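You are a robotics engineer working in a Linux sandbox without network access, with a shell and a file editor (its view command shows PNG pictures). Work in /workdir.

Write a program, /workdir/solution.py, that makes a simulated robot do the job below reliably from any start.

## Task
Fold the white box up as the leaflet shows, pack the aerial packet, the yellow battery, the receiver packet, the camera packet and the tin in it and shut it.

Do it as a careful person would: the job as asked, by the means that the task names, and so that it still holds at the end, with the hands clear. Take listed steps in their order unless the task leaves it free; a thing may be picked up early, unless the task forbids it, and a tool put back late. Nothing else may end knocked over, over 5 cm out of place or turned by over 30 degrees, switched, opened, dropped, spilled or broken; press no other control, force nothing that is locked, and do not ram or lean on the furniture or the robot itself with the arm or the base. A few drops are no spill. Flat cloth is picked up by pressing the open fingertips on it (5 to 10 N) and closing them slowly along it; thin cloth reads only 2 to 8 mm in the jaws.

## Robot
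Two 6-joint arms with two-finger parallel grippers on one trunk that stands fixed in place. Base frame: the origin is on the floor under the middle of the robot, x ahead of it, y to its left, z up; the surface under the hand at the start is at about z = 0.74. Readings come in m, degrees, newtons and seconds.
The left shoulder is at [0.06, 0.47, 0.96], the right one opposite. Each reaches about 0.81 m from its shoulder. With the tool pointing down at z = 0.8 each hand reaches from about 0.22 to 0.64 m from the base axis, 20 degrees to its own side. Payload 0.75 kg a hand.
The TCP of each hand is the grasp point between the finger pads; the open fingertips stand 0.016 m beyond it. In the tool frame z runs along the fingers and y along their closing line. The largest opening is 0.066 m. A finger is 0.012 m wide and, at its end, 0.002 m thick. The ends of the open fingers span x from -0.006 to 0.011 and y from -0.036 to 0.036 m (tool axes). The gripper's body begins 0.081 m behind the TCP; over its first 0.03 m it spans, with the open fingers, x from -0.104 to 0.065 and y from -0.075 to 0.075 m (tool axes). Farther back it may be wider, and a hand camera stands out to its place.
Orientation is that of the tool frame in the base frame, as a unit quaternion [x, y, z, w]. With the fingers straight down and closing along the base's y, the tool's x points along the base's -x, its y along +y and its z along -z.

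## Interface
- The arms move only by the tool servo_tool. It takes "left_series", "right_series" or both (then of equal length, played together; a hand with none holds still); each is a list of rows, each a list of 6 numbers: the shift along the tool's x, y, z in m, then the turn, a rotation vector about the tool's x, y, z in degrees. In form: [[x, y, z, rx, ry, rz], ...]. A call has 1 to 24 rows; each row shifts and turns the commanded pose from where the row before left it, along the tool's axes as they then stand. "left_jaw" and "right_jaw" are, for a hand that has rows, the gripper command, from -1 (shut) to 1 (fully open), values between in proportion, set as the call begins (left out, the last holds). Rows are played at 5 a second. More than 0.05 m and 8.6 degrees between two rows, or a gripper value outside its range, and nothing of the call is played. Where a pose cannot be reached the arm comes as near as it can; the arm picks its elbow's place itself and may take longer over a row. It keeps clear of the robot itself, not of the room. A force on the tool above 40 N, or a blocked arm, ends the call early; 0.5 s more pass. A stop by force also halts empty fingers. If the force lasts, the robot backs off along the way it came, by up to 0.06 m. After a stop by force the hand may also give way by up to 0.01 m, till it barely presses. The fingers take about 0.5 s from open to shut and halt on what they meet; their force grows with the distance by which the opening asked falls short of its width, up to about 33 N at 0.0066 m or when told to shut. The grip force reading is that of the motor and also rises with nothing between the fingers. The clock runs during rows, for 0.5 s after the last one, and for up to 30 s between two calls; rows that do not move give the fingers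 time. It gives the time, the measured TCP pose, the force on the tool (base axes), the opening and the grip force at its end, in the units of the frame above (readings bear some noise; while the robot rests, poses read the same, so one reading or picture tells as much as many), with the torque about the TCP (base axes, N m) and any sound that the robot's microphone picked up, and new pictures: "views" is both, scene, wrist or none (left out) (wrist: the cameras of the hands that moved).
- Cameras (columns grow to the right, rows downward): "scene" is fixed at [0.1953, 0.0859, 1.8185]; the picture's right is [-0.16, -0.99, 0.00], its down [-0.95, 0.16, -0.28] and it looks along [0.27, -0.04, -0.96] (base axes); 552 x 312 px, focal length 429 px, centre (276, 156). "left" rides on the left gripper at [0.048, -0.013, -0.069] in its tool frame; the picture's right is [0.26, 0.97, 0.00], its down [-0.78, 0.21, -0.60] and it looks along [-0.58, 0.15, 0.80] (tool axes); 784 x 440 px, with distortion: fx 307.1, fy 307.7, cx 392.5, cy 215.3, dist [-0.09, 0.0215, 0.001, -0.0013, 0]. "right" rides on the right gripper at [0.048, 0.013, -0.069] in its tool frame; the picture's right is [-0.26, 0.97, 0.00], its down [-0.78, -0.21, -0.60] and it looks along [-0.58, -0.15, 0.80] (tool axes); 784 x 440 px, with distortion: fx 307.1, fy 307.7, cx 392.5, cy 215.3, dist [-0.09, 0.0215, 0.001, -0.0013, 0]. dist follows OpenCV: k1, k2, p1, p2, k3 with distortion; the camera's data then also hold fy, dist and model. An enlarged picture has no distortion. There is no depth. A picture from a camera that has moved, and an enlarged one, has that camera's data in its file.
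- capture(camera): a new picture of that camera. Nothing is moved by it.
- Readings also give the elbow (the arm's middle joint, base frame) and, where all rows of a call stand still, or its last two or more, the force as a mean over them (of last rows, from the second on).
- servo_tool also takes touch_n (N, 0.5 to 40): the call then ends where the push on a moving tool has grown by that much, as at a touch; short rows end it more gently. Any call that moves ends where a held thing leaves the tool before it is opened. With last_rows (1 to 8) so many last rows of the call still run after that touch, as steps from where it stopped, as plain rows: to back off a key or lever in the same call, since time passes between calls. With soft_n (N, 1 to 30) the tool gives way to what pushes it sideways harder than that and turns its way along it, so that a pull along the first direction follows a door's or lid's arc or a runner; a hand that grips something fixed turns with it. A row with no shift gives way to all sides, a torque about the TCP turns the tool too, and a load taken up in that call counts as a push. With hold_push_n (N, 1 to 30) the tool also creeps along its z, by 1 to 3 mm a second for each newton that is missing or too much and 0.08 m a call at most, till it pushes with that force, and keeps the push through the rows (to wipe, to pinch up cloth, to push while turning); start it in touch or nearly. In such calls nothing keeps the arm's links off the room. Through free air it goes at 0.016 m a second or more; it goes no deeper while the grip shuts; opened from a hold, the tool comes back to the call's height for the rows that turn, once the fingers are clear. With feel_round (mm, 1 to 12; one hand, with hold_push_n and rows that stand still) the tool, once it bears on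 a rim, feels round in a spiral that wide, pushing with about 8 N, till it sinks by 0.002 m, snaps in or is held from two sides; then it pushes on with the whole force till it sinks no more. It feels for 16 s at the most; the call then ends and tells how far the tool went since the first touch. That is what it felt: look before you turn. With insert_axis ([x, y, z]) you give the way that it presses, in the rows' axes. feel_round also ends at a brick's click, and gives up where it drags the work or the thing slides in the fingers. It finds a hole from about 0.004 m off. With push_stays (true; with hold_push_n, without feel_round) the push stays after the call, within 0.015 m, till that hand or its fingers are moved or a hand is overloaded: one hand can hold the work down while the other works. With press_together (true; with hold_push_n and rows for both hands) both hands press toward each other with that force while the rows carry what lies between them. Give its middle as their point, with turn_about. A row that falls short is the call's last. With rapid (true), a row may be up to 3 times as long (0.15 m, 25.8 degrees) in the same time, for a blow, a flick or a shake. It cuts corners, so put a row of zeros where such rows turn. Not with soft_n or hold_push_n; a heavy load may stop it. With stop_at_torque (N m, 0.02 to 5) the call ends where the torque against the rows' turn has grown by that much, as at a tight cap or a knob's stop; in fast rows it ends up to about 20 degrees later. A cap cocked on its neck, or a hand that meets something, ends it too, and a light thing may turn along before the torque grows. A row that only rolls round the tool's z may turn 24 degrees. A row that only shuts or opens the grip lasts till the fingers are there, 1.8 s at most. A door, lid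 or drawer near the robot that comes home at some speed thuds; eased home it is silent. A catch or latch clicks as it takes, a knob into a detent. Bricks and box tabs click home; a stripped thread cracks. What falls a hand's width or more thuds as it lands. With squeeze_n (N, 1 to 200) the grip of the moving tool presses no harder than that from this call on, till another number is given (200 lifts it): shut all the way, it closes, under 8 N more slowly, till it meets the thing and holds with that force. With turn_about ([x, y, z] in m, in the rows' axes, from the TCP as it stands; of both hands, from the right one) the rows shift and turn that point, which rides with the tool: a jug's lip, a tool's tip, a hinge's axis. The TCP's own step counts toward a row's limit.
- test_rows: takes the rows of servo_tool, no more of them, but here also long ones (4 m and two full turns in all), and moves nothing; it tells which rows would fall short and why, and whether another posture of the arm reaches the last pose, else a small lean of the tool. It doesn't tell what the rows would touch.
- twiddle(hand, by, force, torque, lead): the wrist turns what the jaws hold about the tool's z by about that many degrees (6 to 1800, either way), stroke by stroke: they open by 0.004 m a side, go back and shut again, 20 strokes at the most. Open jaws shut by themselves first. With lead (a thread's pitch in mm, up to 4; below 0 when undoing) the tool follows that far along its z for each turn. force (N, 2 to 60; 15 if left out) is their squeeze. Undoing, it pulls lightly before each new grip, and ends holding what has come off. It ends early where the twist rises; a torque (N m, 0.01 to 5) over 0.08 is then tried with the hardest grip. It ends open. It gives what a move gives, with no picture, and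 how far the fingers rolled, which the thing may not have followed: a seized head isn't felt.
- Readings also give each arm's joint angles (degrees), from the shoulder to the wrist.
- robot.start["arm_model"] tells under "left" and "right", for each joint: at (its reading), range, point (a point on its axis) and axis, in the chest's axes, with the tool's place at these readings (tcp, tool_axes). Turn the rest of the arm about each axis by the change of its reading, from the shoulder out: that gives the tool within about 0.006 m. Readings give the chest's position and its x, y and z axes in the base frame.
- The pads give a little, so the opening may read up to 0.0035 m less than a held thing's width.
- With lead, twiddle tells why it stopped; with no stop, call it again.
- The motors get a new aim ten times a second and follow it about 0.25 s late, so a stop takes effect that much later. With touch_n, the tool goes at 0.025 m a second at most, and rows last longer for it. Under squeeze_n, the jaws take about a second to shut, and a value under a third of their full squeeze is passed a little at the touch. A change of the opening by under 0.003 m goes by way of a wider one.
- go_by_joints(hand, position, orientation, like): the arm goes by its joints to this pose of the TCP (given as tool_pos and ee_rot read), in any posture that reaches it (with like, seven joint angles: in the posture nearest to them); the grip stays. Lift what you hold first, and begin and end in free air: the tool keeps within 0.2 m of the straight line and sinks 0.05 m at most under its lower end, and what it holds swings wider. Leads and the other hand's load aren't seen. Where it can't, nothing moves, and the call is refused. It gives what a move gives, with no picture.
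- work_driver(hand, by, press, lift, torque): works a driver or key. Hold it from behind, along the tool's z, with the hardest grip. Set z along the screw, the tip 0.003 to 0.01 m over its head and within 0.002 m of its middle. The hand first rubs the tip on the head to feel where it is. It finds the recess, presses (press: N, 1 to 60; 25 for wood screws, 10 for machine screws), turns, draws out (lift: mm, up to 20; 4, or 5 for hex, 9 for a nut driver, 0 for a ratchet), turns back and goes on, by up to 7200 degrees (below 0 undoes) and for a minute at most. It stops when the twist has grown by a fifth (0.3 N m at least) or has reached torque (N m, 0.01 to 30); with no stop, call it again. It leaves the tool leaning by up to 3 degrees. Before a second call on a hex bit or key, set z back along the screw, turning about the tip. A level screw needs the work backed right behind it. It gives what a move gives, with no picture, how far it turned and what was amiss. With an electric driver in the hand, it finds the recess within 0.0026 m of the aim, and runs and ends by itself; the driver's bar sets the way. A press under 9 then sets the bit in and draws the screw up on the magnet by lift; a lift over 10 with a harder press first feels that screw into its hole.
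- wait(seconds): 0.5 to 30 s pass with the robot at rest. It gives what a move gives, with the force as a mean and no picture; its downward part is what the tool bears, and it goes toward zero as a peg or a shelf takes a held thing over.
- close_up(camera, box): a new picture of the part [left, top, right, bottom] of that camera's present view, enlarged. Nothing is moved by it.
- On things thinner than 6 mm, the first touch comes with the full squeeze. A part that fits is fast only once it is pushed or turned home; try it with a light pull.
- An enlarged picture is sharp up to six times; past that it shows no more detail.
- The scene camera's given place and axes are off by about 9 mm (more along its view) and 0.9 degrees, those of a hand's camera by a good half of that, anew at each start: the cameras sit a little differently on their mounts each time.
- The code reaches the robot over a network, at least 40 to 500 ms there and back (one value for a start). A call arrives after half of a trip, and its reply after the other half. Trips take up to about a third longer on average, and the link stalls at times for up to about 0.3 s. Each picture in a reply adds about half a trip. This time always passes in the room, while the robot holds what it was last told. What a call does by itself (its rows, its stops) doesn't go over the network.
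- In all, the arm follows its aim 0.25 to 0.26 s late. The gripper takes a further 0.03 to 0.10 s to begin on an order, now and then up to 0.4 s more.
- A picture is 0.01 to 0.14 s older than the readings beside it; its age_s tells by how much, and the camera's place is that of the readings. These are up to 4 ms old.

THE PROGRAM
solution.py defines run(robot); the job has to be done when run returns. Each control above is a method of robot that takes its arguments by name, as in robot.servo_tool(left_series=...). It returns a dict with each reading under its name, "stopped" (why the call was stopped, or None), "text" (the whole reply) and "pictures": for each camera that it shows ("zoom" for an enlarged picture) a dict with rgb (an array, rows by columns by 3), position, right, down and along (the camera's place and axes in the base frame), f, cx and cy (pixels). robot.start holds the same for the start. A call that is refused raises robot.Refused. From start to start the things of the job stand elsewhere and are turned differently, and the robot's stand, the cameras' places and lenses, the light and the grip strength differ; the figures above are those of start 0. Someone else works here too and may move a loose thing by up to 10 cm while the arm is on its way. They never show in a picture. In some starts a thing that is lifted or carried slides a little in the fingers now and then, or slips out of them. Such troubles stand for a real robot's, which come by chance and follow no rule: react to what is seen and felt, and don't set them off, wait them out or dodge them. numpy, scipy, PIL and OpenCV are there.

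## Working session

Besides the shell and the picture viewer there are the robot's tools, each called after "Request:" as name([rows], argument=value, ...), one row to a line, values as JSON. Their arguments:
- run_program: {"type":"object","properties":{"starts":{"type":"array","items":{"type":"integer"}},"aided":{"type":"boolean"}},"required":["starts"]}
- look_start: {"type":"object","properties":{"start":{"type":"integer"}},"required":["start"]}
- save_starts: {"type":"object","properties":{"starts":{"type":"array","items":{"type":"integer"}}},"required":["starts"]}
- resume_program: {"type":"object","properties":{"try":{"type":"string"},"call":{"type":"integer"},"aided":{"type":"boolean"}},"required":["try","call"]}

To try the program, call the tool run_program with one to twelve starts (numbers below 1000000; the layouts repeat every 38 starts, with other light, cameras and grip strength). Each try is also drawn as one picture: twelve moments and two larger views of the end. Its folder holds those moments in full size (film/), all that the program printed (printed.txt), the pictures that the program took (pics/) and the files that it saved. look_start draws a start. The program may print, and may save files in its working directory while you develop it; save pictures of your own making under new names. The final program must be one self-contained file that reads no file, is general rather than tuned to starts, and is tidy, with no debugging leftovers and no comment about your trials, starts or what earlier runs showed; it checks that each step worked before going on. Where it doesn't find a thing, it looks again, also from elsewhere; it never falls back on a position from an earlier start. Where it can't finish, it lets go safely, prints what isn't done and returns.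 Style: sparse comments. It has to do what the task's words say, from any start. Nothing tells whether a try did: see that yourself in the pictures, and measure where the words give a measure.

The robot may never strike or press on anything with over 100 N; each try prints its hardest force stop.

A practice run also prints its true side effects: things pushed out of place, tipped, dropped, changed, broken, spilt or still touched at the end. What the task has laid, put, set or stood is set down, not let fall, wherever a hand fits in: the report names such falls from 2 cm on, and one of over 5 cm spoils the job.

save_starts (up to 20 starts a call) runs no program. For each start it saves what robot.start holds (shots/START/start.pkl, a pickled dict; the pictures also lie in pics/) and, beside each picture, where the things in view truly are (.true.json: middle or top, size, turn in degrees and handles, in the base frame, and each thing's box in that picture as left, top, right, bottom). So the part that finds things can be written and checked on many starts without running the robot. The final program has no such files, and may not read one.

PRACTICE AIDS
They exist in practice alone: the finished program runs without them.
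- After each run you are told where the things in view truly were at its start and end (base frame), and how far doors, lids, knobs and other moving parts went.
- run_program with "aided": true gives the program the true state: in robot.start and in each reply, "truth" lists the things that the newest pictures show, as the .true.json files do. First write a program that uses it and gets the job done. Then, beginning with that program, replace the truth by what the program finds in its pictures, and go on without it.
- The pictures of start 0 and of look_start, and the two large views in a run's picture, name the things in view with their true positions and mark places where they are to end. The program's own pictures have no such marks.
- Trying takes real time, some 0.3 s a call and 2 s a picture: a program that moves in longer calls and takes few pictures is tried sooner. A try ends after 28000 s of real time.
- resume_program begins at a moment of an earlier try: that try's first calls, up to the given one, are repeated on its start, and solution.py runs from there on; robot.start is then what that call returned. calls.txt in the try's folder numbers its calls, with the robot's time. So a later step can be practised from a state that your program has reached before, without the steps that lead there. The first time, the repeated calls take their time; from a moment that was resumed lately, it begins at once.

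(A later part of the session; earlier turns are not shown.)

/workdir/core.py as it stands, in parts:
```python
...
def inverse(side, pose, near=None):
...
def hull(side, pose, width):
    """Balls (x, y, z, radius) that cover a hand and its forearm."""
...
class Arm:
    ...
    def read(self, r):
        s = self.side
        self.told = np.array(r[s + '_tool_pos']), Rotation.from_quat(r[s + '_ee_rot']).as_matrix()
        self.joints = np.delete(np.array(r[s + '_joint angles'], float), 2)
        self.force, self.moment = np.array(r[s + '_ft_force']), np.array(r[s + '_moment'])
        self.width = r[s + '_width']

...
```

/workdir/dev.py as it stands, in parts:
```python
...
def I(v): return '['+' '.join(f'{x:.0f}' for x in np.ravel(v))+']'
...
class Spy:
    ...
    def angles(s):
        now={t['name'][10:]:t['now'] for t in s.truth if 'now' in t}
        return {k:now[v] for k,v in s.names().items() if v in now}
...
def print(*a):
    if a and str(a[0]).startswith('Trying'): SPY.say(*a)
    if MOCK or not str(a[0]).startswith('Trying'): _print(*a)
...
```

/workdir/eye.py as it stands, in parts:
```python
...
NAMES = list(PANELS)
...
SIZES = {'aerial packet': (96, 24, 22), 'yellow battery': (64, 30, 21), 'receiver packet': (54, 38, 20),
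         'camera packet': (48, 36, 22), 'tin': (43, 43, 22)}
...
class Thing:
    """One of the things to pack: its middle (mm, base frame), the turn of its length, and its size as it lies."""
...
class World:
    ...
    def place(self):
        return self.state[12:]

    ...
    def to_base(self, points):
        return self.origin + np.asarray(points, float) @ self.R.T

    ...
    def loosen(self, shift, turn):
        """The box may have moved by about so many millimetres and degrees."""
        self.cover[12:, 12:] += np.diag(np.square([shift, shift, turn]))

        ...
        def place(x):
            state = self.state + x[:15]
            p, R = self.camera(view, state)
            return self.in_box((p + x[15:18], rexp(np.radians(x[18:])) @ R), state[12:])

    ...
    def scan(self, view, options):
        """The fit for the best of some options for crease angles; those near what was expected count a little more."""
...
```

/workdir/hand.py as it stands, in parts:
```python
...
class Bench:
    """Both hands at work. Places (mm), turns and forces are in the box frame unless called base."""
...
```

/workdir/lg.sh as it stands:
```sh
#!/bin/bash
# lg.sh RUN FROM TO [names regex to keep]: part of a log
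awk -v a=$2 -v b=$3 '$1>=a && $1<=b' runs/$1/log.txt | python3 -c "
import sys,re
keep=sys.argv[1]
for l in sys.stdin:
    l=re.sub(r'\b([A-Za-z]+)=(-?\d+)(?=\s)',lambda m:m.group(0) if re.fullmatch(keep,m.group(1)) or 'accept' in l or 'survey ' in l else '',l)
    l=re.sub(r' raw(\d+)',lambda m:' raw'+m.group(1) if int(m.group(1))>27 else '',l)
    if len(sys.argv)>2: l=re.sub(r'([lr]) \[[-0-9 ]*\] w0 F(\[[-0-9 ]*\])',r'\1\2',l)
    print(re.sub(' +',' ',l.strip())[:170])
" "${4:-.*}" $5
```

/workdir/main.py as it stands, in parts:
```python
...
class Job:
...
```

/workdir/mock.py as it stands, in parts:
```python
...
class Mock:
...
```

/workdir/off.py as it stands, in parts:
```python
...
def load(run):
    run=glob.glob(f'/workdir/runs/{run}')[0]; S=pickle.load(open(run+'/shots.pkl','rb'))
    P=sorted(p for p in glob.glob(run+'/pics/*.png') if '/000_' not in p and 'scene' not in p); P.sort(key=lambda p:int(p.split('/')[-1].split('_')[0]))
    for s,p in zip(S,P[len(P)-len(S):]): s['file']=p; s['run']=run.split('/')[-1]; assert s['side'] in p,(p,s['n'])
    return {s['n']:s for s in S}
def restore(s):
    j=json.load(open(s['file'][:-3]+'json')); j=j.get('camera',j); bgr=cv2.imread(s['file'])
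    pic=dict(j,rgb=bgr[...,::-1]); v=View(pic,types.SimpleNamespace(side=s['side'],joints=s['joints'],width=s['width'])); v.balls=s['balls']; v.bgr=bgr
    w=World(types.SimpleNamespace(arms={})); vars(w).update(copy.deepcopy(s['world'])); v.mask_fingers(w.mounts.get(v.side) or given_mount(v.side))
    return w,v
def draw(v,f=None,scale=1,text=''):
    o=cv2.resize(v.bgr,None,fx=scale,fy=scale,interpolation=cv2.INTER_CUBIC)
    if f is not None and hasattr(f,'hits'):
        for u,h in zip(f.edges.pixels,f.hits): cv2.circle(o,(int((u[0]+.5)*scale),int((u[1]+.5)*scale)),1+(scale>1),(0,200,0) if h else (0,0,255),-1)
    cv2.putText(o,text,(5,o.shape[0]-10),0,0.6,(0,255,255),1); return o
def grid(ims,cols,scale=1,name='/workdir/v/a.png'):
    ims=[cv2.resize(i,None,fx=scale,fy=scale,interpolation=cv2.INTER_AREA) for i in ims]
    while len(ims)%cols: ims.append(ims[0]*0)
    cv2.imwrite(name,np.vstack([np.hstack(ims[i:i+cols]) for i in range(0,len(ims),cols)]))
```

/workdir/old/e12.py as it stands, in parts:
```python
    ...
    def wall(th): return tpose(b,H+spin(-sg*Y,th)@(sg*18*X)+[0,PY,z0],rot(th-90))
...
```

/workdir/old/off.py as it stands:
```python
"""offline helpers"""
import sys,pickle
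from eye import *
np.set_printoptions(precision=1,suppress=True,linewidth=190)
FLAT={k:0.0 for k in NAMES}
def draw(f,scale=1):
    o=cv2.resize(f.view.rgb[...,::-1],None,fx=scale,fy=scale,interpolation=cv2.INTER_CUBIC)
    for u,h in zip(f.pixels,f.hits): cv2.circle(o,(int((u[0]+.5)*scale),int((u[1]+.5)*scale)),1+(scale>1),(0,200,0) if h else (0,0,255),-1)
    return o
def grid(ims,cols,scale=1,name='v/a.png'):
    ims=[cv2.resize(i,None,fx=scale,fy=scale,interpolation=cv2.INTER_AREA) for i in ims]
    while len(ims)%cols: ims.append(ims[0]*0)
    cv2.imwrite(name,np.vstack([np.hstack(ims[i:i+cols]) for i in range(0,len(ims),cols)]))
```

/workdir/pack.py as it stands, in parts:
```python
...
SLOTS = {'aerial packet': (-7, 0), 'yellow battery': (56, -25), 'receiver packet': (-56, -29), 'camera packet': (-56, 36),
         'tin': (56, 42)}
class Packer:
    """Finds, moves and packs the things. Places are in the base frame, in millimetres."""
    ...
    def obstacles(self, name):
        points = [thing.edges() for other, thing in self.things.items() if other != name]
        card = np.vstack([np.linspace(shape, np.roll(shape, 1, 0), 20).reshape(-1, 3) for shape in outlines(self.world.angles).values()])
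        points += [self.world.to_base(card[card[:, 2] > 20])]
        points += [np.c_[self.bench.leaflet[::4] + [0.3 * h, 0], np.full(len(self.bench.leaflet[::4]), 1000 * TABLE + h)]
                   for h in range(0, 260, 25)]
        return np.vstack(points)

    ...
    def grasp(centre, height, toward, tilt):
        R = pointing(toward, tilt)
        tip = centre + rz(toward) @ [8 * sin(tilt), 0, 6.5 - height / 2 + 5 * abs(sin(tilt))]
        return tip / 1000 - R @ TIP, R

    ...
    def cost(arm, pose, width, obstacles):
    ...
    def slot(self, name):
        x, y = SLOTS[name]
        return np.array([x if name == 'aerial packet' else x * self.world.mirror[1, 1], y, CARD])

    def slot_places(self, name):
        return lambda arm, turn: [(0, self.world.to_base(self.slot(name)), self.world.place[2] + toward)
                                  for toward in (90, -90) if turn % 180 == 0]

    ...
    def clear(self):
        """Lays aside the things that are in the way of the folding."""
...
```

```bash
cd /workdir && ./lg.sh 057_start20 372 412 'front|rim|inner|NS|FS|NFE|FFE' h | cut -c1-130; echo ...; ./lg.sh 057_start20 428 447 'front|rim|inner|NS|FS|NFE|FFE' h | cut -c1-130
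```

```text
372 l[-1 -1 22] | r [2 -151 9] w66 F[-4 -2 2] front=1 NFE=92 FS=82 FFE=88
373 l[0 0 23] | r [0 -153 7] w66 F[1 1 2] front=1 NFE=92 FS=82 FFE=88
374 l[1 -0 23] | r [-0 -154 5] w66 F[-1 -1 2] front=1 NFE=92 FS=82 FFE=88
375 l[-1 4 25] | r [-0 -148 5] w66 F[-7 -14 7] front=1 NFE=92 FS=82 FFE=88
376 l[-1 8 28] raw29 | r [0 -148 6] w66 F[-4 -15 -1] front=1 NFE=92 FS=82 FFE=88
377 l[-1 10 20] | r [1 -148 8] w66 F[-0 -13 -3] front=3 NFE=92 FS=82 FFE=88
378 l[-1 9 22] | r [1 -147 15] w66 F[-1 -14 -3] front=3 rim=3 inner=3 NFE=92 FS=82 FFE=88
379 l[-0 9 23] | r [1 -146 22] w66 F[-1 -15 -2] front=4 rim=8 inner=7 NFE=92 FS=82 FFE=88
380 l[-0 9 23] | r [1 -143 30] w66 F[-2 -15 0] front=4 rim=12 inner=12 NFE=92 FS=82 FFE=88
381 l[-0 8 22] | r [0 -139 37] w66 F[-3 -14 -0] front=5 rim=17 inner=15 NFE=92 FS=82 FFE=88
382 l[1 5 22] | r [0 -131 47] w66 F[1 -9 -1] front=4 rim=33 inner=15 NFE=92 FS=82 FFE=88
382 pry front (15, 35) False turned 19 push 12 front=4 rim=33 inner=15 NFE=92 FS=82 FFE=88
383 l[1 -2 20] | r [1 -154 58] w66 F[1 1 -2] rim=12 NS=84 FS=82 FFE=88
385 shot r run/get_under/look true rim=12 NS=84 FS=82 FFE=88
385 accept 0.92 46 place [405.2 -70.2 1.8] err [-7.8 -0.2 -0.2] front=1(0) rim=10(12) inner=1(0)
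386 l[-0 -0 19] | r[-3 -1 3] rim=12 NS=84 FS=82
387 l[2 -2 17] | r[-3 -1 3] rim=12 NS=84 FS=82 FFE=88
388 l[0 1 24] | r[-2 -5 -3] front=19 rim=45 inner=11 NFE=92 FS=82 FFE=88
389 l[-1 4 24] | r [1 -135 49] w56 F[-2 -4 5] front=46 rim=40 inner=8 NFE=92 FS=82 FFE=88
390 l[1 5 22] | r [1 -116 55] w56 F[-1 -3 1] front=62 rim=38 inner=8 NFE=92 FS=82 FFE=88
391 l[1 4 23] | r [1 -99 57] w56 F[-2 -4 3] front=77 rim=33 inner=6 NFE=92 FS=82 FFE=88
392 l[0 6 20] | r [-2 -77 59] w48 F[-3 -3 2] front=86 rim=29 inner=4 NFE=92 FS=82 FFE=89
393 l[0 7 21] | r [-1 -70 57] w46 F[-2 -2 1] front=91 rim=36 inner=6 NFE=96 FS=82 FFE=94
394 l[0 7 21] | r [-0 -67 53] w45 F[-2 -3 2] front=92 rim=47 inner=10 NFE=105 FS=82 FFE=102
395 l[1 6 21] | r [0 -65 49] w43 F[-2 -3 5] front=92 rim=59 inner=12 NFE=106 FS=82 FFE=103
396 l[1 5 21] | r [1 -65 46] w41 F[-5 -4 14] front=92 rim=61 inner=22 NFE=103 FS=84 FFE=104
397 l[0 7 21] | r [1 -70 42] w40 F[3 3 6] front=84 rim=76 inner=21 NFE=95 FS=86 FFE=96
398 l[0 7 21] | r [1 -70 43] w40 F[3 2 6] front=84 rim=77 inner=20 NFE=95 FS=86 FFE=96
399 l[-1 8 22] | r [1 -70 43] w40 F[2 0 5] front=84 rim=77 inner=20 NFE=95 FS=86 FFE=96
400 l[-0 7 20] | r [1 -64 41] w39 F[-3 -6 12] front=91 rim=78 inner=19 NFE=101 FS=88 FFE=104
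401 l[0 7 21] | r [-1 -63 30] w38 F[-1 -2 5] front=91 rim=98 inner=20 NFE=94 FS=91 FFE=94
402 l[1 8 22] | r [-1 -63 30] w38 F[0 -1 8] front=91 rim=98 inner=20 NFE=94 FS=91 FFE=94
403 l[0 5 22] | r [-1 -64 30] w38 F[-1 1 5] front=91 rim=98 inner=21 NFE=93 FS=91 FFE=93
404 !! stopped in row 2 (right hand): the held thing left the tool; the commanded pose is now the measured
405 !! stopped in row 4 (right hand): the held thing left the tool; the commanded pose is now the measured
406 l[8 -9 12] | r [1 -69 31] w33 F[-4 -0 1] front=90 rim=97 inner=30 NS=91 NFE=91 FFE=90
407 l[9 -11 17] | r [1 -68 31] w33 F[-2 -1 4] front=90 rim=97 inner=29 NS=91 NFE=90 FFE=90
408 !! stopped in row 1 (right hand): the held thing left the tool; the commanded pose is now the measured
409 !! stopped in row 2 (right hand): the held thing left the tool; the commanded pose is now the measured
410 !! stopped in row 7 (right hand): the held thing left the tool; the commanded pose is now the measured
411 !! stopped in row 8 (right hand): the held thing left the tool; the commanded pose is now the measured
411 Trying again: stopped in row 8 (right hand): the held thing left the tool; the commanded pose is now the measured one
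...
430 r [12 -85 176] w66 F[0 1 -3] front=51 rim=58 inner=24 NS=86 NFE=89 FS=82 FFE=88
432 shot r station/slide/top_view true front=51 rim=58 inner=24 NS=86 NFE=89 FS=82 FFE=88
432 accept 0.64 151 place [404. -69.1 1.7] err [-7. -1.1 -0.3]
435 l[-3 5 3] front=51 inner=24 NS=86 NFE=89 FS=82
436 l[-3 2 15] front=51 inner=24 NS=86 NFE=89 FS=82
437 l[-4 6 22] front=51 inner=24 NS=86 NFE=89 FS=82
437 hold l [1 45 7] down 16 [-4 6 22]
439 l[-4 5 22] | r[-0 -0 2] front=51 rim=58 inner=24 NS=86 NFE=89 FS=82
440 l[-2 6 23] | r[0 0 1] front=51 rim=58 inner=24 NS=86 FS=82 FFE=88
441 l[-3 7 23] | r [0 -133 50] w56 F[-3 -1 2] front=51 rim=58 inner=24 NS=86 NFE=89 FFE=88
442 l[-2 7 21] | r [-0 -115 54] w56 F[0 -0 -3] front=51 rim=58 inner=24 NS=86 NFE=89 FFE=88
443 l[-2 6 21] | r [3 -98 60] w56 F[-4 -3 2] front=52 rim=58 inner=24 NS=86 NFE=89 FFE=88
444 l[-1 9 19] | r [3 -74 73] w46 F[-7 -4 16] front=89 rim=55 inner=24 NS=86 NFE=91 FFE=95
445 l[-1 9 21] | r [3 -75 72] w44 F[-11 -2 26] raw29 front=90 rim=55 inner=24 NS=86 NFE=92 FFE=96
446 l[-1 8 21] | r [3 -72 69] w46 F[-13 -5 27] raw32 front=86 rim=55 inner=24 NS=86 NFE=92 FFE=91
447 l[-1 7 20] | r [3 -70 65] w46 F[-13 -8 32] raw36 front=84 rim=55 inner=24 NS=86 NFE=92 FFE=89
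447 Trying again: the inner wall is stuck
```

```bash
cd /workdir && cat > rl.py <<'E'
# roll traces: rl.py RUNGLOB
import sys,glob,re
for run in sorted(glob.glob('runs/'+sys.argv[1])):
    L=open(run+'/log.txt').read().split('\n'); on=False; out=[]; A={}
    for l in L:
        if 'lock the front' in l or (not out and 'CK' not in l and len(sys.argv)>2): on=True
        if 'fold the wings' in l: break
        if not on: continue
        m=re.findall(r'[lr] \[(-?\d+) (-?\d+) (-?\d+)\] w(\d+) F\[(-?\d+) (-?\d+) (-?\d+)\]',l); A.update({k:int(v) for k,v in re.findall(r'(\w+)=(-?\d+)(?= |$)',l)})
        m=[x for x in m if int(x[1])<-30]
        if m and A.get('front',0)>78: x=m[0]; out.append(f"{A['front']}/{A.get('rim')}/{A.get('inner')} s{A.get('NS')},{A.get('FS')} e{max(A.get('NFE',0),A.get('FFE',0))} F{x[5]},{x[6]}")
        if '!!' in l: out.append('!')
        if 'heard' in l: out.append('CLICK'); on=False
        if 'Trying' in l:
            out.append('FAIL\n')
            if '-a' not in sys.argv: break
    print(run[5:],' | '.join(out))
E
python3 rl.py '057_start[013]*' ; python3 rl.py '057_start24'
```

```text
057_start0 84/30/5 s83,82 e91 F-2,3 | 85/28/5 s83,82 e91 F-3,1 | 92/33/6 s83,82 e102 F-4,-1 | 92/34/6 s83,82 e103 F-2,0 | 92/34/6 s83,82 e101 F-1,2 | 91/44/10 s83,82 e99 F-2,5 | 92/51/14 s83,82 e101 F-4,8 | 92/51/14 s83,82 e101 F-5,8 | 92/52/14 s83,82 e102 F-5,6 | 91/69/24 s86,82 e98 F-2,13 | 89/72/23 s86,82 e96 F3,6 | 91/90/21 s89,82 e94 F-2,9 | 91/91/18 s89,82 e94 F-2,4 | 91/89/17 s89,82 e94 F-3,6 | 91/95/20 s90,82 e92 F-4,5 | 90/96/20 s90,82 e92 F0,4 | 90/97/20 s90,82 e91 F2,4 | ! | 89/97/36 s90,82 e90 F6,0 | 89/97/41 s90,82 e90 F3,3 | ! | 88/98/53 s90,82 e90 F1,7 | 89/98/54 s90,82 e90 F1,6 | 89/97/58 s90,82 e90 F-2,-8 | 89/95/65 s90,82 e90 F-1,6 | 90/88/72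 s89,82 e91 F-5,-4 | 90/70/107 s88,82 e90 F-1,-1 | 90/69/109 s88,82 e91 F-4,-3 | 90/64/116 s88,82 e90 F4,-4 | 90/64/116 s88,82 e90 F4,-4 | 90/80/100 s89,82 e90 F2,11 | CLICK
057_start1 81/30/6 s81,82 e91 F-3,4 | 81/29/5 s81,82 e91 F-4,4 | 81/29/5 s81,82 e91 F-2,3 | 87/25/4 s81,82 e91 F-3,1 | 88/25/3 s81,82 e91 F-3,2 | 92/34/7 s81,82 e104 F-3,1 | 93/45/10 s81,82 e114 F-4,3 | 93/46/10 s81,82 e116 F-1,2 | 93/46/10 s81,82 e116 F-2,2 | 92/57/12 s81,82 e105 F-1,7 | 92/55/28 s82,82 e105 F-4,17 | 92/54/33 s83,82 e105 F-2,17 | 88/61/33 s84,82 e101 F6,7 | 87/89/32 s90,82 e90 F-0,5 | 88/90/27 s89,82 e90 F-2,4 | 90/88/25 s89,82 e91 F-2,4 | 90/88/25 s89,82 e91 F-7,3 | 90/89/25 s89,82 e90 F-2,4 | 90/90/25 s89,82 e90 F-1,4 | 88/97/36 s90,82 e90 F-2,7 | 88/97/35 s90,82 e90 F-0,5 | ! | 88/97/53 s90,82 e90 F6,4 | ! | ! | 90/93/63 s90,82 e90 F-6,-4 | 90/96/62 s90,82 e90 F2,5 | 90/97/61 s90,82 e90 F-4,3 | 89/96/63 s90,82 e90 F-1,7 | 89/96/62 s90,82 e90 F-4,2 | 89/95/64 s90,82 e90 F0,6 | 89/96/64 s90,82 e90 F1,6 | 89/96/63 s90,82 e90 F2,18 | 89/94/66 s90,82 e90 F-1,0 | 90/91/57 s89,82 e91 F0,-5 | 90/93/65 s90,82 e91 F-8,14 | 90/93/65 s90,82 e91 F-4,2 | 89/92/69 s89,82 e90 F-2,6 | 89/92/69 s89,82 e90 F-4,3 | 89/88/75 s89,82 e90 F1,7 | 89/88/75 s89,82 e90 F2,1 | 89/88/75 s89,82 e90 F4,18 | 88/88/72 s89,82 e90 F2,-1 | 90/88/66 s89,82 e92 F-1,-6 | 90/88/72 s89,82 e91 F-4,21 | 90/88/72 s89,82 e91 F-4,2 | 89/76/94 s88,82 e90 F-2,6 | 90/72/97 s88,82 e91 F-4,3 | 90/69/111 s88,82 e90 F1,5 | 90/70/108 s88,82 e90 F4,-1 | CLICK
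057_start13 86/28/4 s83,82 e89 F-2,2 | 91/35/7 s83,82 e96 F-3,1 | 92/45/10 s82,82 e108 F-4,2 | 92/59/10 s82,82 e107 F-2,4 | 92/59/21 s83,82 e105 F-4,13 | 90/67/22 s85,82 e103 F-0,9 | 83/81/20 s88,82 e93 F4,5 | 83/82/17 s88,82 e94 F0,2 | 86/80/16 s87,82 e95 F-0,2 | 91/77/22 s88,82 e98 F-7,11 | 91/79/22 s88,82 e98 F-4,10 | 90/82/21 s89,82 e96 F-2,6 | 88/97/25 s90,82 e90 F-2,8 | 88/98/24 s90,82 e90 F-4,7 | 88/97/38 s90,82 e90 F-10,7 | 90/98/52 s90,82 e90 F-5,7 | 90/97/59 s90,82 e90 F-2,-5 | 89/96/62 s90,82 e90 F-3,13 | 90/91/67 s90,82 e90 F-6,-2 | 90/70/108 s88,82 e90 F-10,4 | 90/72/108 s89,82 e90 F-8,3 | 90/69/111 s88,82 e90 F1,2 | 90/70/110 s88,82 e90 F2,2 | CLICK
057_start31 80/28/5 s82,81 e88 F-2,1 | 87/26/4 s82,81 e89 F-2,2 | 91/35/7 s82,81 e96 F-3,1 | 92/45/10 s82,81 e103 F-3,3 | 92/57/12 s82,81 e104 F-0,6 | 92/58/12 s82,81 e103 F-0,8 | 87/88/12 s90,81 e99 F-0,7 | 90/87/9 s89,81 e100 F-3,6 | 91/86/8 s89,81 e101 F-4,3 | 88/85/8 s88,81 e96 F4,2 | 86/87/8 s88,81 e93 F4,2 | 88/92/9 s90,81 e95 F-1,5 | 88/97/18 s91,81 e93 F-3,9 | ! | 88/95/33 s90,81 e90 F-1,1 | 88/95/33 s90,81 e90 F1,2 | 88/95/34 s90,81 e90 F5,4 | 89/97/59 s90,81 e90 F3,5 | 89/97/59 s90,81 e90 F0,4 | 88/97/56 s90,81 e90 F-0,4 | ! | ! | 89/94/56 s90,81 e90 F-3,5 | 89/96/62 s90,81 e90 F-2,13 | 90/93/66 s90,81 e90 F-3,-2 | 89/90/71 s89,81 e90 F-2,3 | 90/85/77 s89,81 e91 F-4,2 | 89/80/87 s89,81 e90 F-2,5 | 89/79/88 s88,81 e90 F1,1 | 89/80/88 s88,81 e90 F4,11 | 88/81/82 s89,81 e90 F-1,1 | 88/79/75 s89,81 e89 F0,-5 | 90/80/84 s89,81 e92 F-8,8 | 91/80/85 s89,81 e92 F-3,-0 | 90/70/110 s88,81 e90 F-3,2 | CLICK
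057_start33 84/32/5 s83,82 e91 F-3,2 | 92/38/7 s82,82 e102 F-4,-0 | 92/38/7 s82,82 e104 F-3,-1 | 92/38/7 s82,82 e104 F-2,-1 | 92/47/9 s82,82 e105 F-4,3 | 92/60/10 s82,82 e106 F-2,5 | 92/60/17 s83,82 e106 F-6,13 | 92/61/18 s83,82 e106 F-5,15 | 92/62/20 s83,82 e107 F-3,16 | 88/70/20 s85,82 e103 F3,8 | 86/90/19 s92,82 e98 F-5,15 | 89/90/17 s92,82 e100 F-4,7 | ! | 91/90/28 s89,82 e92 F-5,7 | 90/90/28 s89,82 e92 F-1,5 | ! | 87/91/28 s89,82 e89 F1,3 | 88/97/35 s90,82 e90 F-2,7 | 88/97/36 s90,82 e90 F-2,8 | 88/97/50 s90,82 e90 F1,4 | 88/97/51 s90,82 e90 F4,5 | ! | ! | 89/96/60 s90,82 e90 F-1,-7 | 89/94/66 s90,82 e90 F1,-0 | 90/88/73 s89,82 e91 F-4,-3 | 90/70/109 s88,82 e90 F1,-4 | 90/79/101 s89,82 e90 F-3,-4 | 90/69/111 s88,82 e90 F6,-5 | 90/69/111 s88,82 e90 F5,-9 | CLICK
057_start24 88/26/4 s82,82 e91 F-2,2 | 92/34/7 s82,82 e106 F-5,-0 | 93/42/10 s82,81 e119 F-5,1 | 93/55/11 s82,81 e118 F-3,2 | 93/56/11 s81,81 e114 F-1,4 | 92/58/11 s81,81 e106 F1,5 | 80/93/12 s91,91 e98 F-0,10 | 87/90/9 s89,89 e95 F-3,4 | 84/90/8 s89,89 e92 F2,1 | 90/90/8 s90,90 e99 F-2,5 | 90/91/9 s90,90 e98 F-1,5 | 89/92/9 s90,90 e97 F-0,4 | 87/94/22 s91,91 e93 F-0,8 | 87/94/26 s91,91 e92 F-2,9 | 87/94/26 s91,91 e92 F-4,7 | ! | 90/97/32 s90,90 e90 F-0,4 | 90/97/32 s90,90 e90 F4,3 | 90/97/34 s90,90 e90 F6,2 | 89/97/62 s90,90 e90 F7,5 | 89/97/62 s90,90 e90 F3,7 | 89/97/60 s90,90 e90 F-0,4 | 89/96/59 s90,90 e90 F1,-6 | 89/93/68 s90,90 e90 F1,11 | 90/88/73 s89,89 e90 F-1,-4 | 90/70/110 s88,88 e90 F1,-3 | CLICK
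```

```bash
cd /workdir && ./lg.sh 057_start26 96 108 xx | cut -c1-140;  grep -E " slide " runs/057_start26/log.txt | cut -c1-70; echo; ./lg.sh 057_start20 600 1300 xx | grep -E "transfer [a-z]+ |Trying|things|==" | cut -c1-170 | head -40
```

```text
104 !! stopped in row 2 (left hand): the force on the tool passed its limit at 41 N (the readings are from
 300 slide [ 293.9 -150.5  -22.9] -> [344. -67.   0.]
 374 slide [343.7 -72.8  -3.3] -> [398. -67.   0.]
 440 slide [398.3 -70.    0.4] -> [365. -67.   0.]
 500 slide [373.5 -72.8   0.2] -> [361. -67.   0.]

612 == fold the flap up
684 == pack the things
689 transfer aerial packet False [-28 412 11]
692 things
695 things aer [381 342]158 e[-3 3]-1 | rec [292 434]127 e[-4 4]-1 | cam [402 423]172 e[-3 3]0
698 things aer [379 340]159 e[-5 1]-0
717 things
720 things aer [383 343]158 e[-4 4]0 | rec [291 434]127 e[-5 4]-1 | cam [401 423]172 e[-4 3]0
720 transfer aerial packet True [-26 414 11]
721 transfer aerial packet False [-26 414 11]
724 things aer [382 340]158 e[-5 1]0
744 things
747 things aer [383 342]158 e[-4 3]-0 | rec [291 433]128 e[-5 3]-0 | cam [401 422]172 e[-4 2]0
747 transfer aerial packet True [-25 414 11]
748 transfer aerial packet False [-25 414 11]
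751 things aer [382 340]158 e[-5 1]0
758 Trying again: the aerial packet was not gripped
761 transfer aerial packet False [-26 412 11]
765 things
768 things rec [291 435]127 e[-5 5]-1 | cam [401 424]172 e[-4 4]0
773 things yel [421 -401]12 e[-4 -2]-1 | tin [526 -384]22 e[-4 -2]-63
777 things aer [312 350]12 e[-3 4]0 | rec [291 436]130 e[-5 6]2 | cam [401 426]174 e[-4 6]2
780 things aer [312 348]12 e[-3 2]-0 | cam [405 422]170 e[-0 2]-2
799 things
802 things aer [380 343]158 e[-4 3]-0 | rec [291 433]127 e[-5 3]-1 | cam [401 423]172 e[-4 3]0
802 transfer aerial packet True [-28 415 11]
803 transfer aerial packet False [-28 415 11]
806 things aer [380 341]158 e[-4 1]0
825 things
828 things aer [380 344]157 e[-5 4]-1 | cam [401 423]172 e[-4 3]0
828 transfer aerial packet True [-28 415 11]
833 things yel [421 -401]9 e[-4 -2]-4 | tin [526 -382]43 e[-4 -0]-42
848 things yel [422 -402]171 e[-4 1]-1
848 transfer yellow battery True [31 -330 10]
852 things yel [422 -404]170 e[-4 -1]-2
872 things aer [379 344]158 e[-6 4]-0 | yel [455 -95]90 e[-6 5]-0 | cam [400 427]58 e[-5 7]66
872 transfer yellow battery True [56 -23 14]
877 things rec [290 434]129 e[-6 4]1
897 things rec [345 -98]89 e[-5 0]-0 | tin [524 -382]38 e[-6 -0]-47
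897 transfer receiver packet True [-52 -29 13]
```

```bash
cd /workdir && grep -E "^ *(9[0-9]|10[0-9]|11[0-9]) " runs/057_start26/log.txt | cut -c1-130 | head -30; sed -n '98,108p' runs/057_start26/calls.txt; python3 - <<'E'
from off import *
ims=[]
for run,n in (('057_start20',692),('057_start20',717),('057_start1',820),('057_start20',765)):
    s=load(run)[n]; w,v=restore(s); w.loosen(2,.7)
    f=w.scan(v,s['options']) if 'options' in s else None
    o=draw(v,f,text=f'{run} {n} '+('' if f is None else f'{f.share:.2f} {f.count}')); o[v.open==0]//=2; ims.append(o)
grid(ims,2,0.8)
E
```

```text
  91 shot l <genexpr>/transfer/close_look true 
  91   things aer [475 208]11 e[3 -1]-1
  93     l [27 402 81] w66 F[-5 1 1] raw5 
 104 !! stopped in row 2 (left hand): the force on the tool passed its limit at 41 N (the readings are from 
 112     l [27 401 93] w31 F[-0 -0 -2] raw2 
 114     l [-5 397 104] w66 F[6 -0 -1] raw7 
 116 shot l <genexpr>/transfer/close_look true 
 116   things aer [476 209]11 e[3 -1]-1
 116 transfer aerial packet True [28 402 11]
 119 shot l <genexpr>/transfer/close_look true 
 119   things aer [475 209]11 e[2 -1]-1
98 120.3 s servo_tool
99 121.3 s servo_tool
100 123.9 s servo_tool
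101 124.8 s servo_tool
102 125.6 s servo_tool
103 126.6 s servo_tool
104 127.5 s servo_tool
105 128.5 s servo_tool
106 131.1 s servo_tool
107 132.1 s servo_tool
108 132.8 s servo_tool
```

View /workdir/v/a.png

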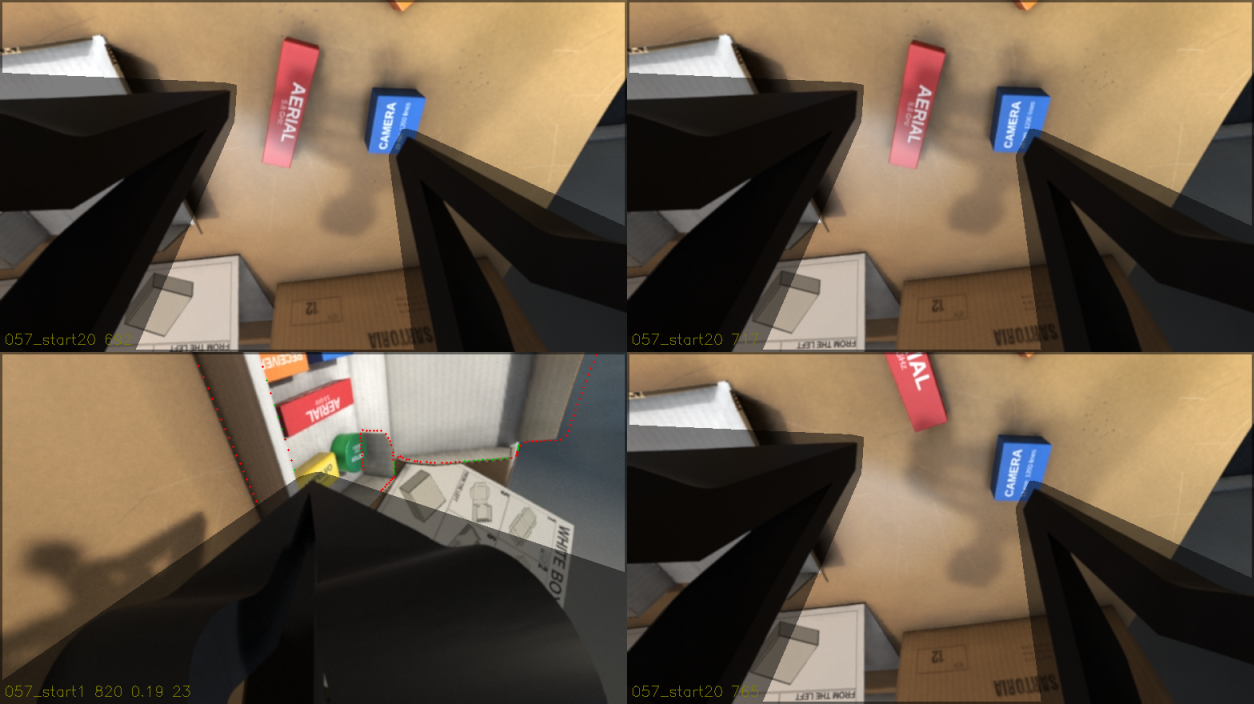

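```bash
cd /workdir
cat > /tmp/f.py <<'E'
import sys; sys.path.insert(0,'/workdir')
from mock import *
M=Mock(0); b=Bench(M); p=Packer(b); w=b.world
for k in NAMES: w.angles[k]=90 if 'ear' in k or 'side' in k or 'wing' in k else 0
w.angles.update(front=90,rim=80,inner=100,flap=52); b.leaflet=np.array([(600,y) for y in range(-200,120,4)],float)
for m in (1,-1):
  w.mirror=np.diag([1.,m,1])
  for name in SLOTS:
    for side in ('left','right'):
        arm=b.rig.arms[side]; out=[]
        for x in (385,415):
          for y in (-80,-67,-55,-42,-30):
            w.state[12:]=x,y*m,0; w.things.clear()
            for k in SLOTS:
                if k==name: break
                w.things[k]=Thing(k,w.to_base(p.slot(k)+11*Z),90,SIZES[k])
            ob=p.obstacles(name)
            ok=[t for t in (0,8,16,24,32,40,46) if min(p.cost(arm,p.grasp(pt+11*Z,22,tw,t),SIZES[name][1]+6,ob) for _,pt,tw in p.slot_places(name)(arm,0))<99]
            out.append(f'{ok[0]}-{ok[-1]}' if ok else '-')
        print(m,name[:4],side[0],' '.join(f'{o:>5}' for o in out))
E
python3 /tmp/f.py
```

```text
1 aeri l 16-46 16-46 16-46  8-46  0-46 24-46 24-46 16-46 16-46  8-46
1 aeri r  0-46  0-46  0-46  0-46  0-46  0-46  0-46  0-46  0-46  0-46
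1 yell l     - 40-46 32-46 32-46 24-46     -     -     - 40-46 40-46
1 yell r  0-46  0-46  0-46  0-46  0-46  0-46  0-46  0-46  0-46  0-46
1 rece l 16-46 16-46 16-46  8-46  8-46 24-46 24-46 16-46 16-46  8-46
1 rece r  0-46  0-46  0-46  0-46  0-46  0-46  0-46  0-46  0-46  0-46
1 came l  0-46  0-46  0-46  0-46  0-46  8-46  0-46  0-46  0-46  0-46
1 came r  0-46  0-46  0-46  0-46  0-46  0-46  0-46  0-46  0-46  0-46
1 tin l 24-40 16-40 16-40  8-40  8-40 32-40 24-40 24-40 16-40 16-40
1 tin r  0-46  0-46  8-46  8-46 16-46  8-46  8-46 16-46 16-46 24-46
-1 aeri l  0-46  0-46  0-46  0-46  0-46  0-46  0-46  0-46  0-46  0-46
-1 aeri r 16-46 16-46 16-46  8-46  0-46 24-46 24-46 16-46 16-46  8-46
-1 yell l  0-46  0-46  0-46  0-46  0-46  0-46  0-46  0-46  0-46  0-46
-1 yell r 16-46 16-46  8-46  8-46  0-46 24-46 16-46 16-46 16-46  8-46
-1 rece l  0-46  0-46  0-46  0-46  0-46  0-46  0-46  0-46  0-46  0-46
-1 rece r     - 40-46 40-46 32-46 24-46     -     -     - 46-46 40-46
-1 came l  0-46  0-46  0-46  8-46  8-46  0-46  8-46 16-46 16-46 16-46
-1 came r 24-46 16-46 16-46  8-46  8-46 32-46 24-46 24-46 16-46 16-46
-1 tin l  0-46  0-46  0-46  0-46  0-46  0-46  0-46  0-46  0-46  0-46
-1 tin r  0-40  0-40  0-40  0-40  0-40  0-40  0-40  0-40  0-40  0-40
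```

```bash
cd /workdir && cat > /tmp/g.py <<'E'
import sys; sys.path.insert(0,'/workdir')
from mock import *
import glob
M=Mock(20); spy=Spy.__new__(Spy); job=Job(M); b=job.bench; w=b.world; p=job.packer
for f in sorted(glob.glob('/workdir/ck/*.pkl'),key=os.path.getmtime)[::-1]:
    st=pickle.load(open(f,'rb'))
    if st['stage']==7 and 686<=st['n']<=690 and abs(st['things']['aerial packet'][1][0]-381)<10: break
w.angles.update(st['world'].pop('angles')); vars(w).update(st['world']); w.things.update({k:Thing(*t) for k,t in st['things'].items()}); b.leaflet=st['bench']['leaflet']
name='aerial packet'; t=w.things[name]; print(st['n'],w.place,t.centre,t.yaw,t.size); ob=p.obstacles(name); arm=b.rig.arms['left']
def why(pose,width):
    balls=1000*hull('left',pose,width/1000); d=np.linalg.norm(balls[:,None,:3]-ob,axis=2)-balls[:,3:]; i,j=np.unravel_index(d.argmin(),d.shape); q=inverse('left',pose)
    return f"{p.cost(arm,pose,width,ob):.0f} q{I(q) if q is not None else None} room {d.min():.0f} ball{i} at {I(ob[j])}"
for tilt in (16,24,32,40):
    print(tilt,'take',why(p.grasp(t.centre,22,t.yaw+180,tilt),46),'| put',why(p.grasp(w.to_base(p.slot(name))+11*Z,22,w.place[2]-90,tilt),30))
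E
python3 /tmp/g.py
```

```text
689 [398.6 -72.1  -1.3] [379.8 340.8 751. ] 157.99319628483826 [96. 24. 22.]
16 take 0 q[22 19 134 0 11 -0] room 31 ball15 at [390 404 762] | put inf q[56 66 37 10 64 -39] room 37 ball5 at [354 10 779]
24 take inf q[22 19 140 180 2 -180] room 30 ball15 at [385 405 762] | put 4 q[54 60 52 19 51 -47] room 28 ball5 at [354 10 779]
32 take inf q[22 20 145 180 16 -180] room 28 ball15 at [380 406 762] | put 5 q[52 56 61 31 40 -59] room 19 ball5 at [354 10 779]
40 take inf q[22 23 149 180 32 -180] room 26 ball15 at [380 406 762] | put 7 q[51 55 69 48 34 -76] room 13 ball5 at [354 10 779]
```

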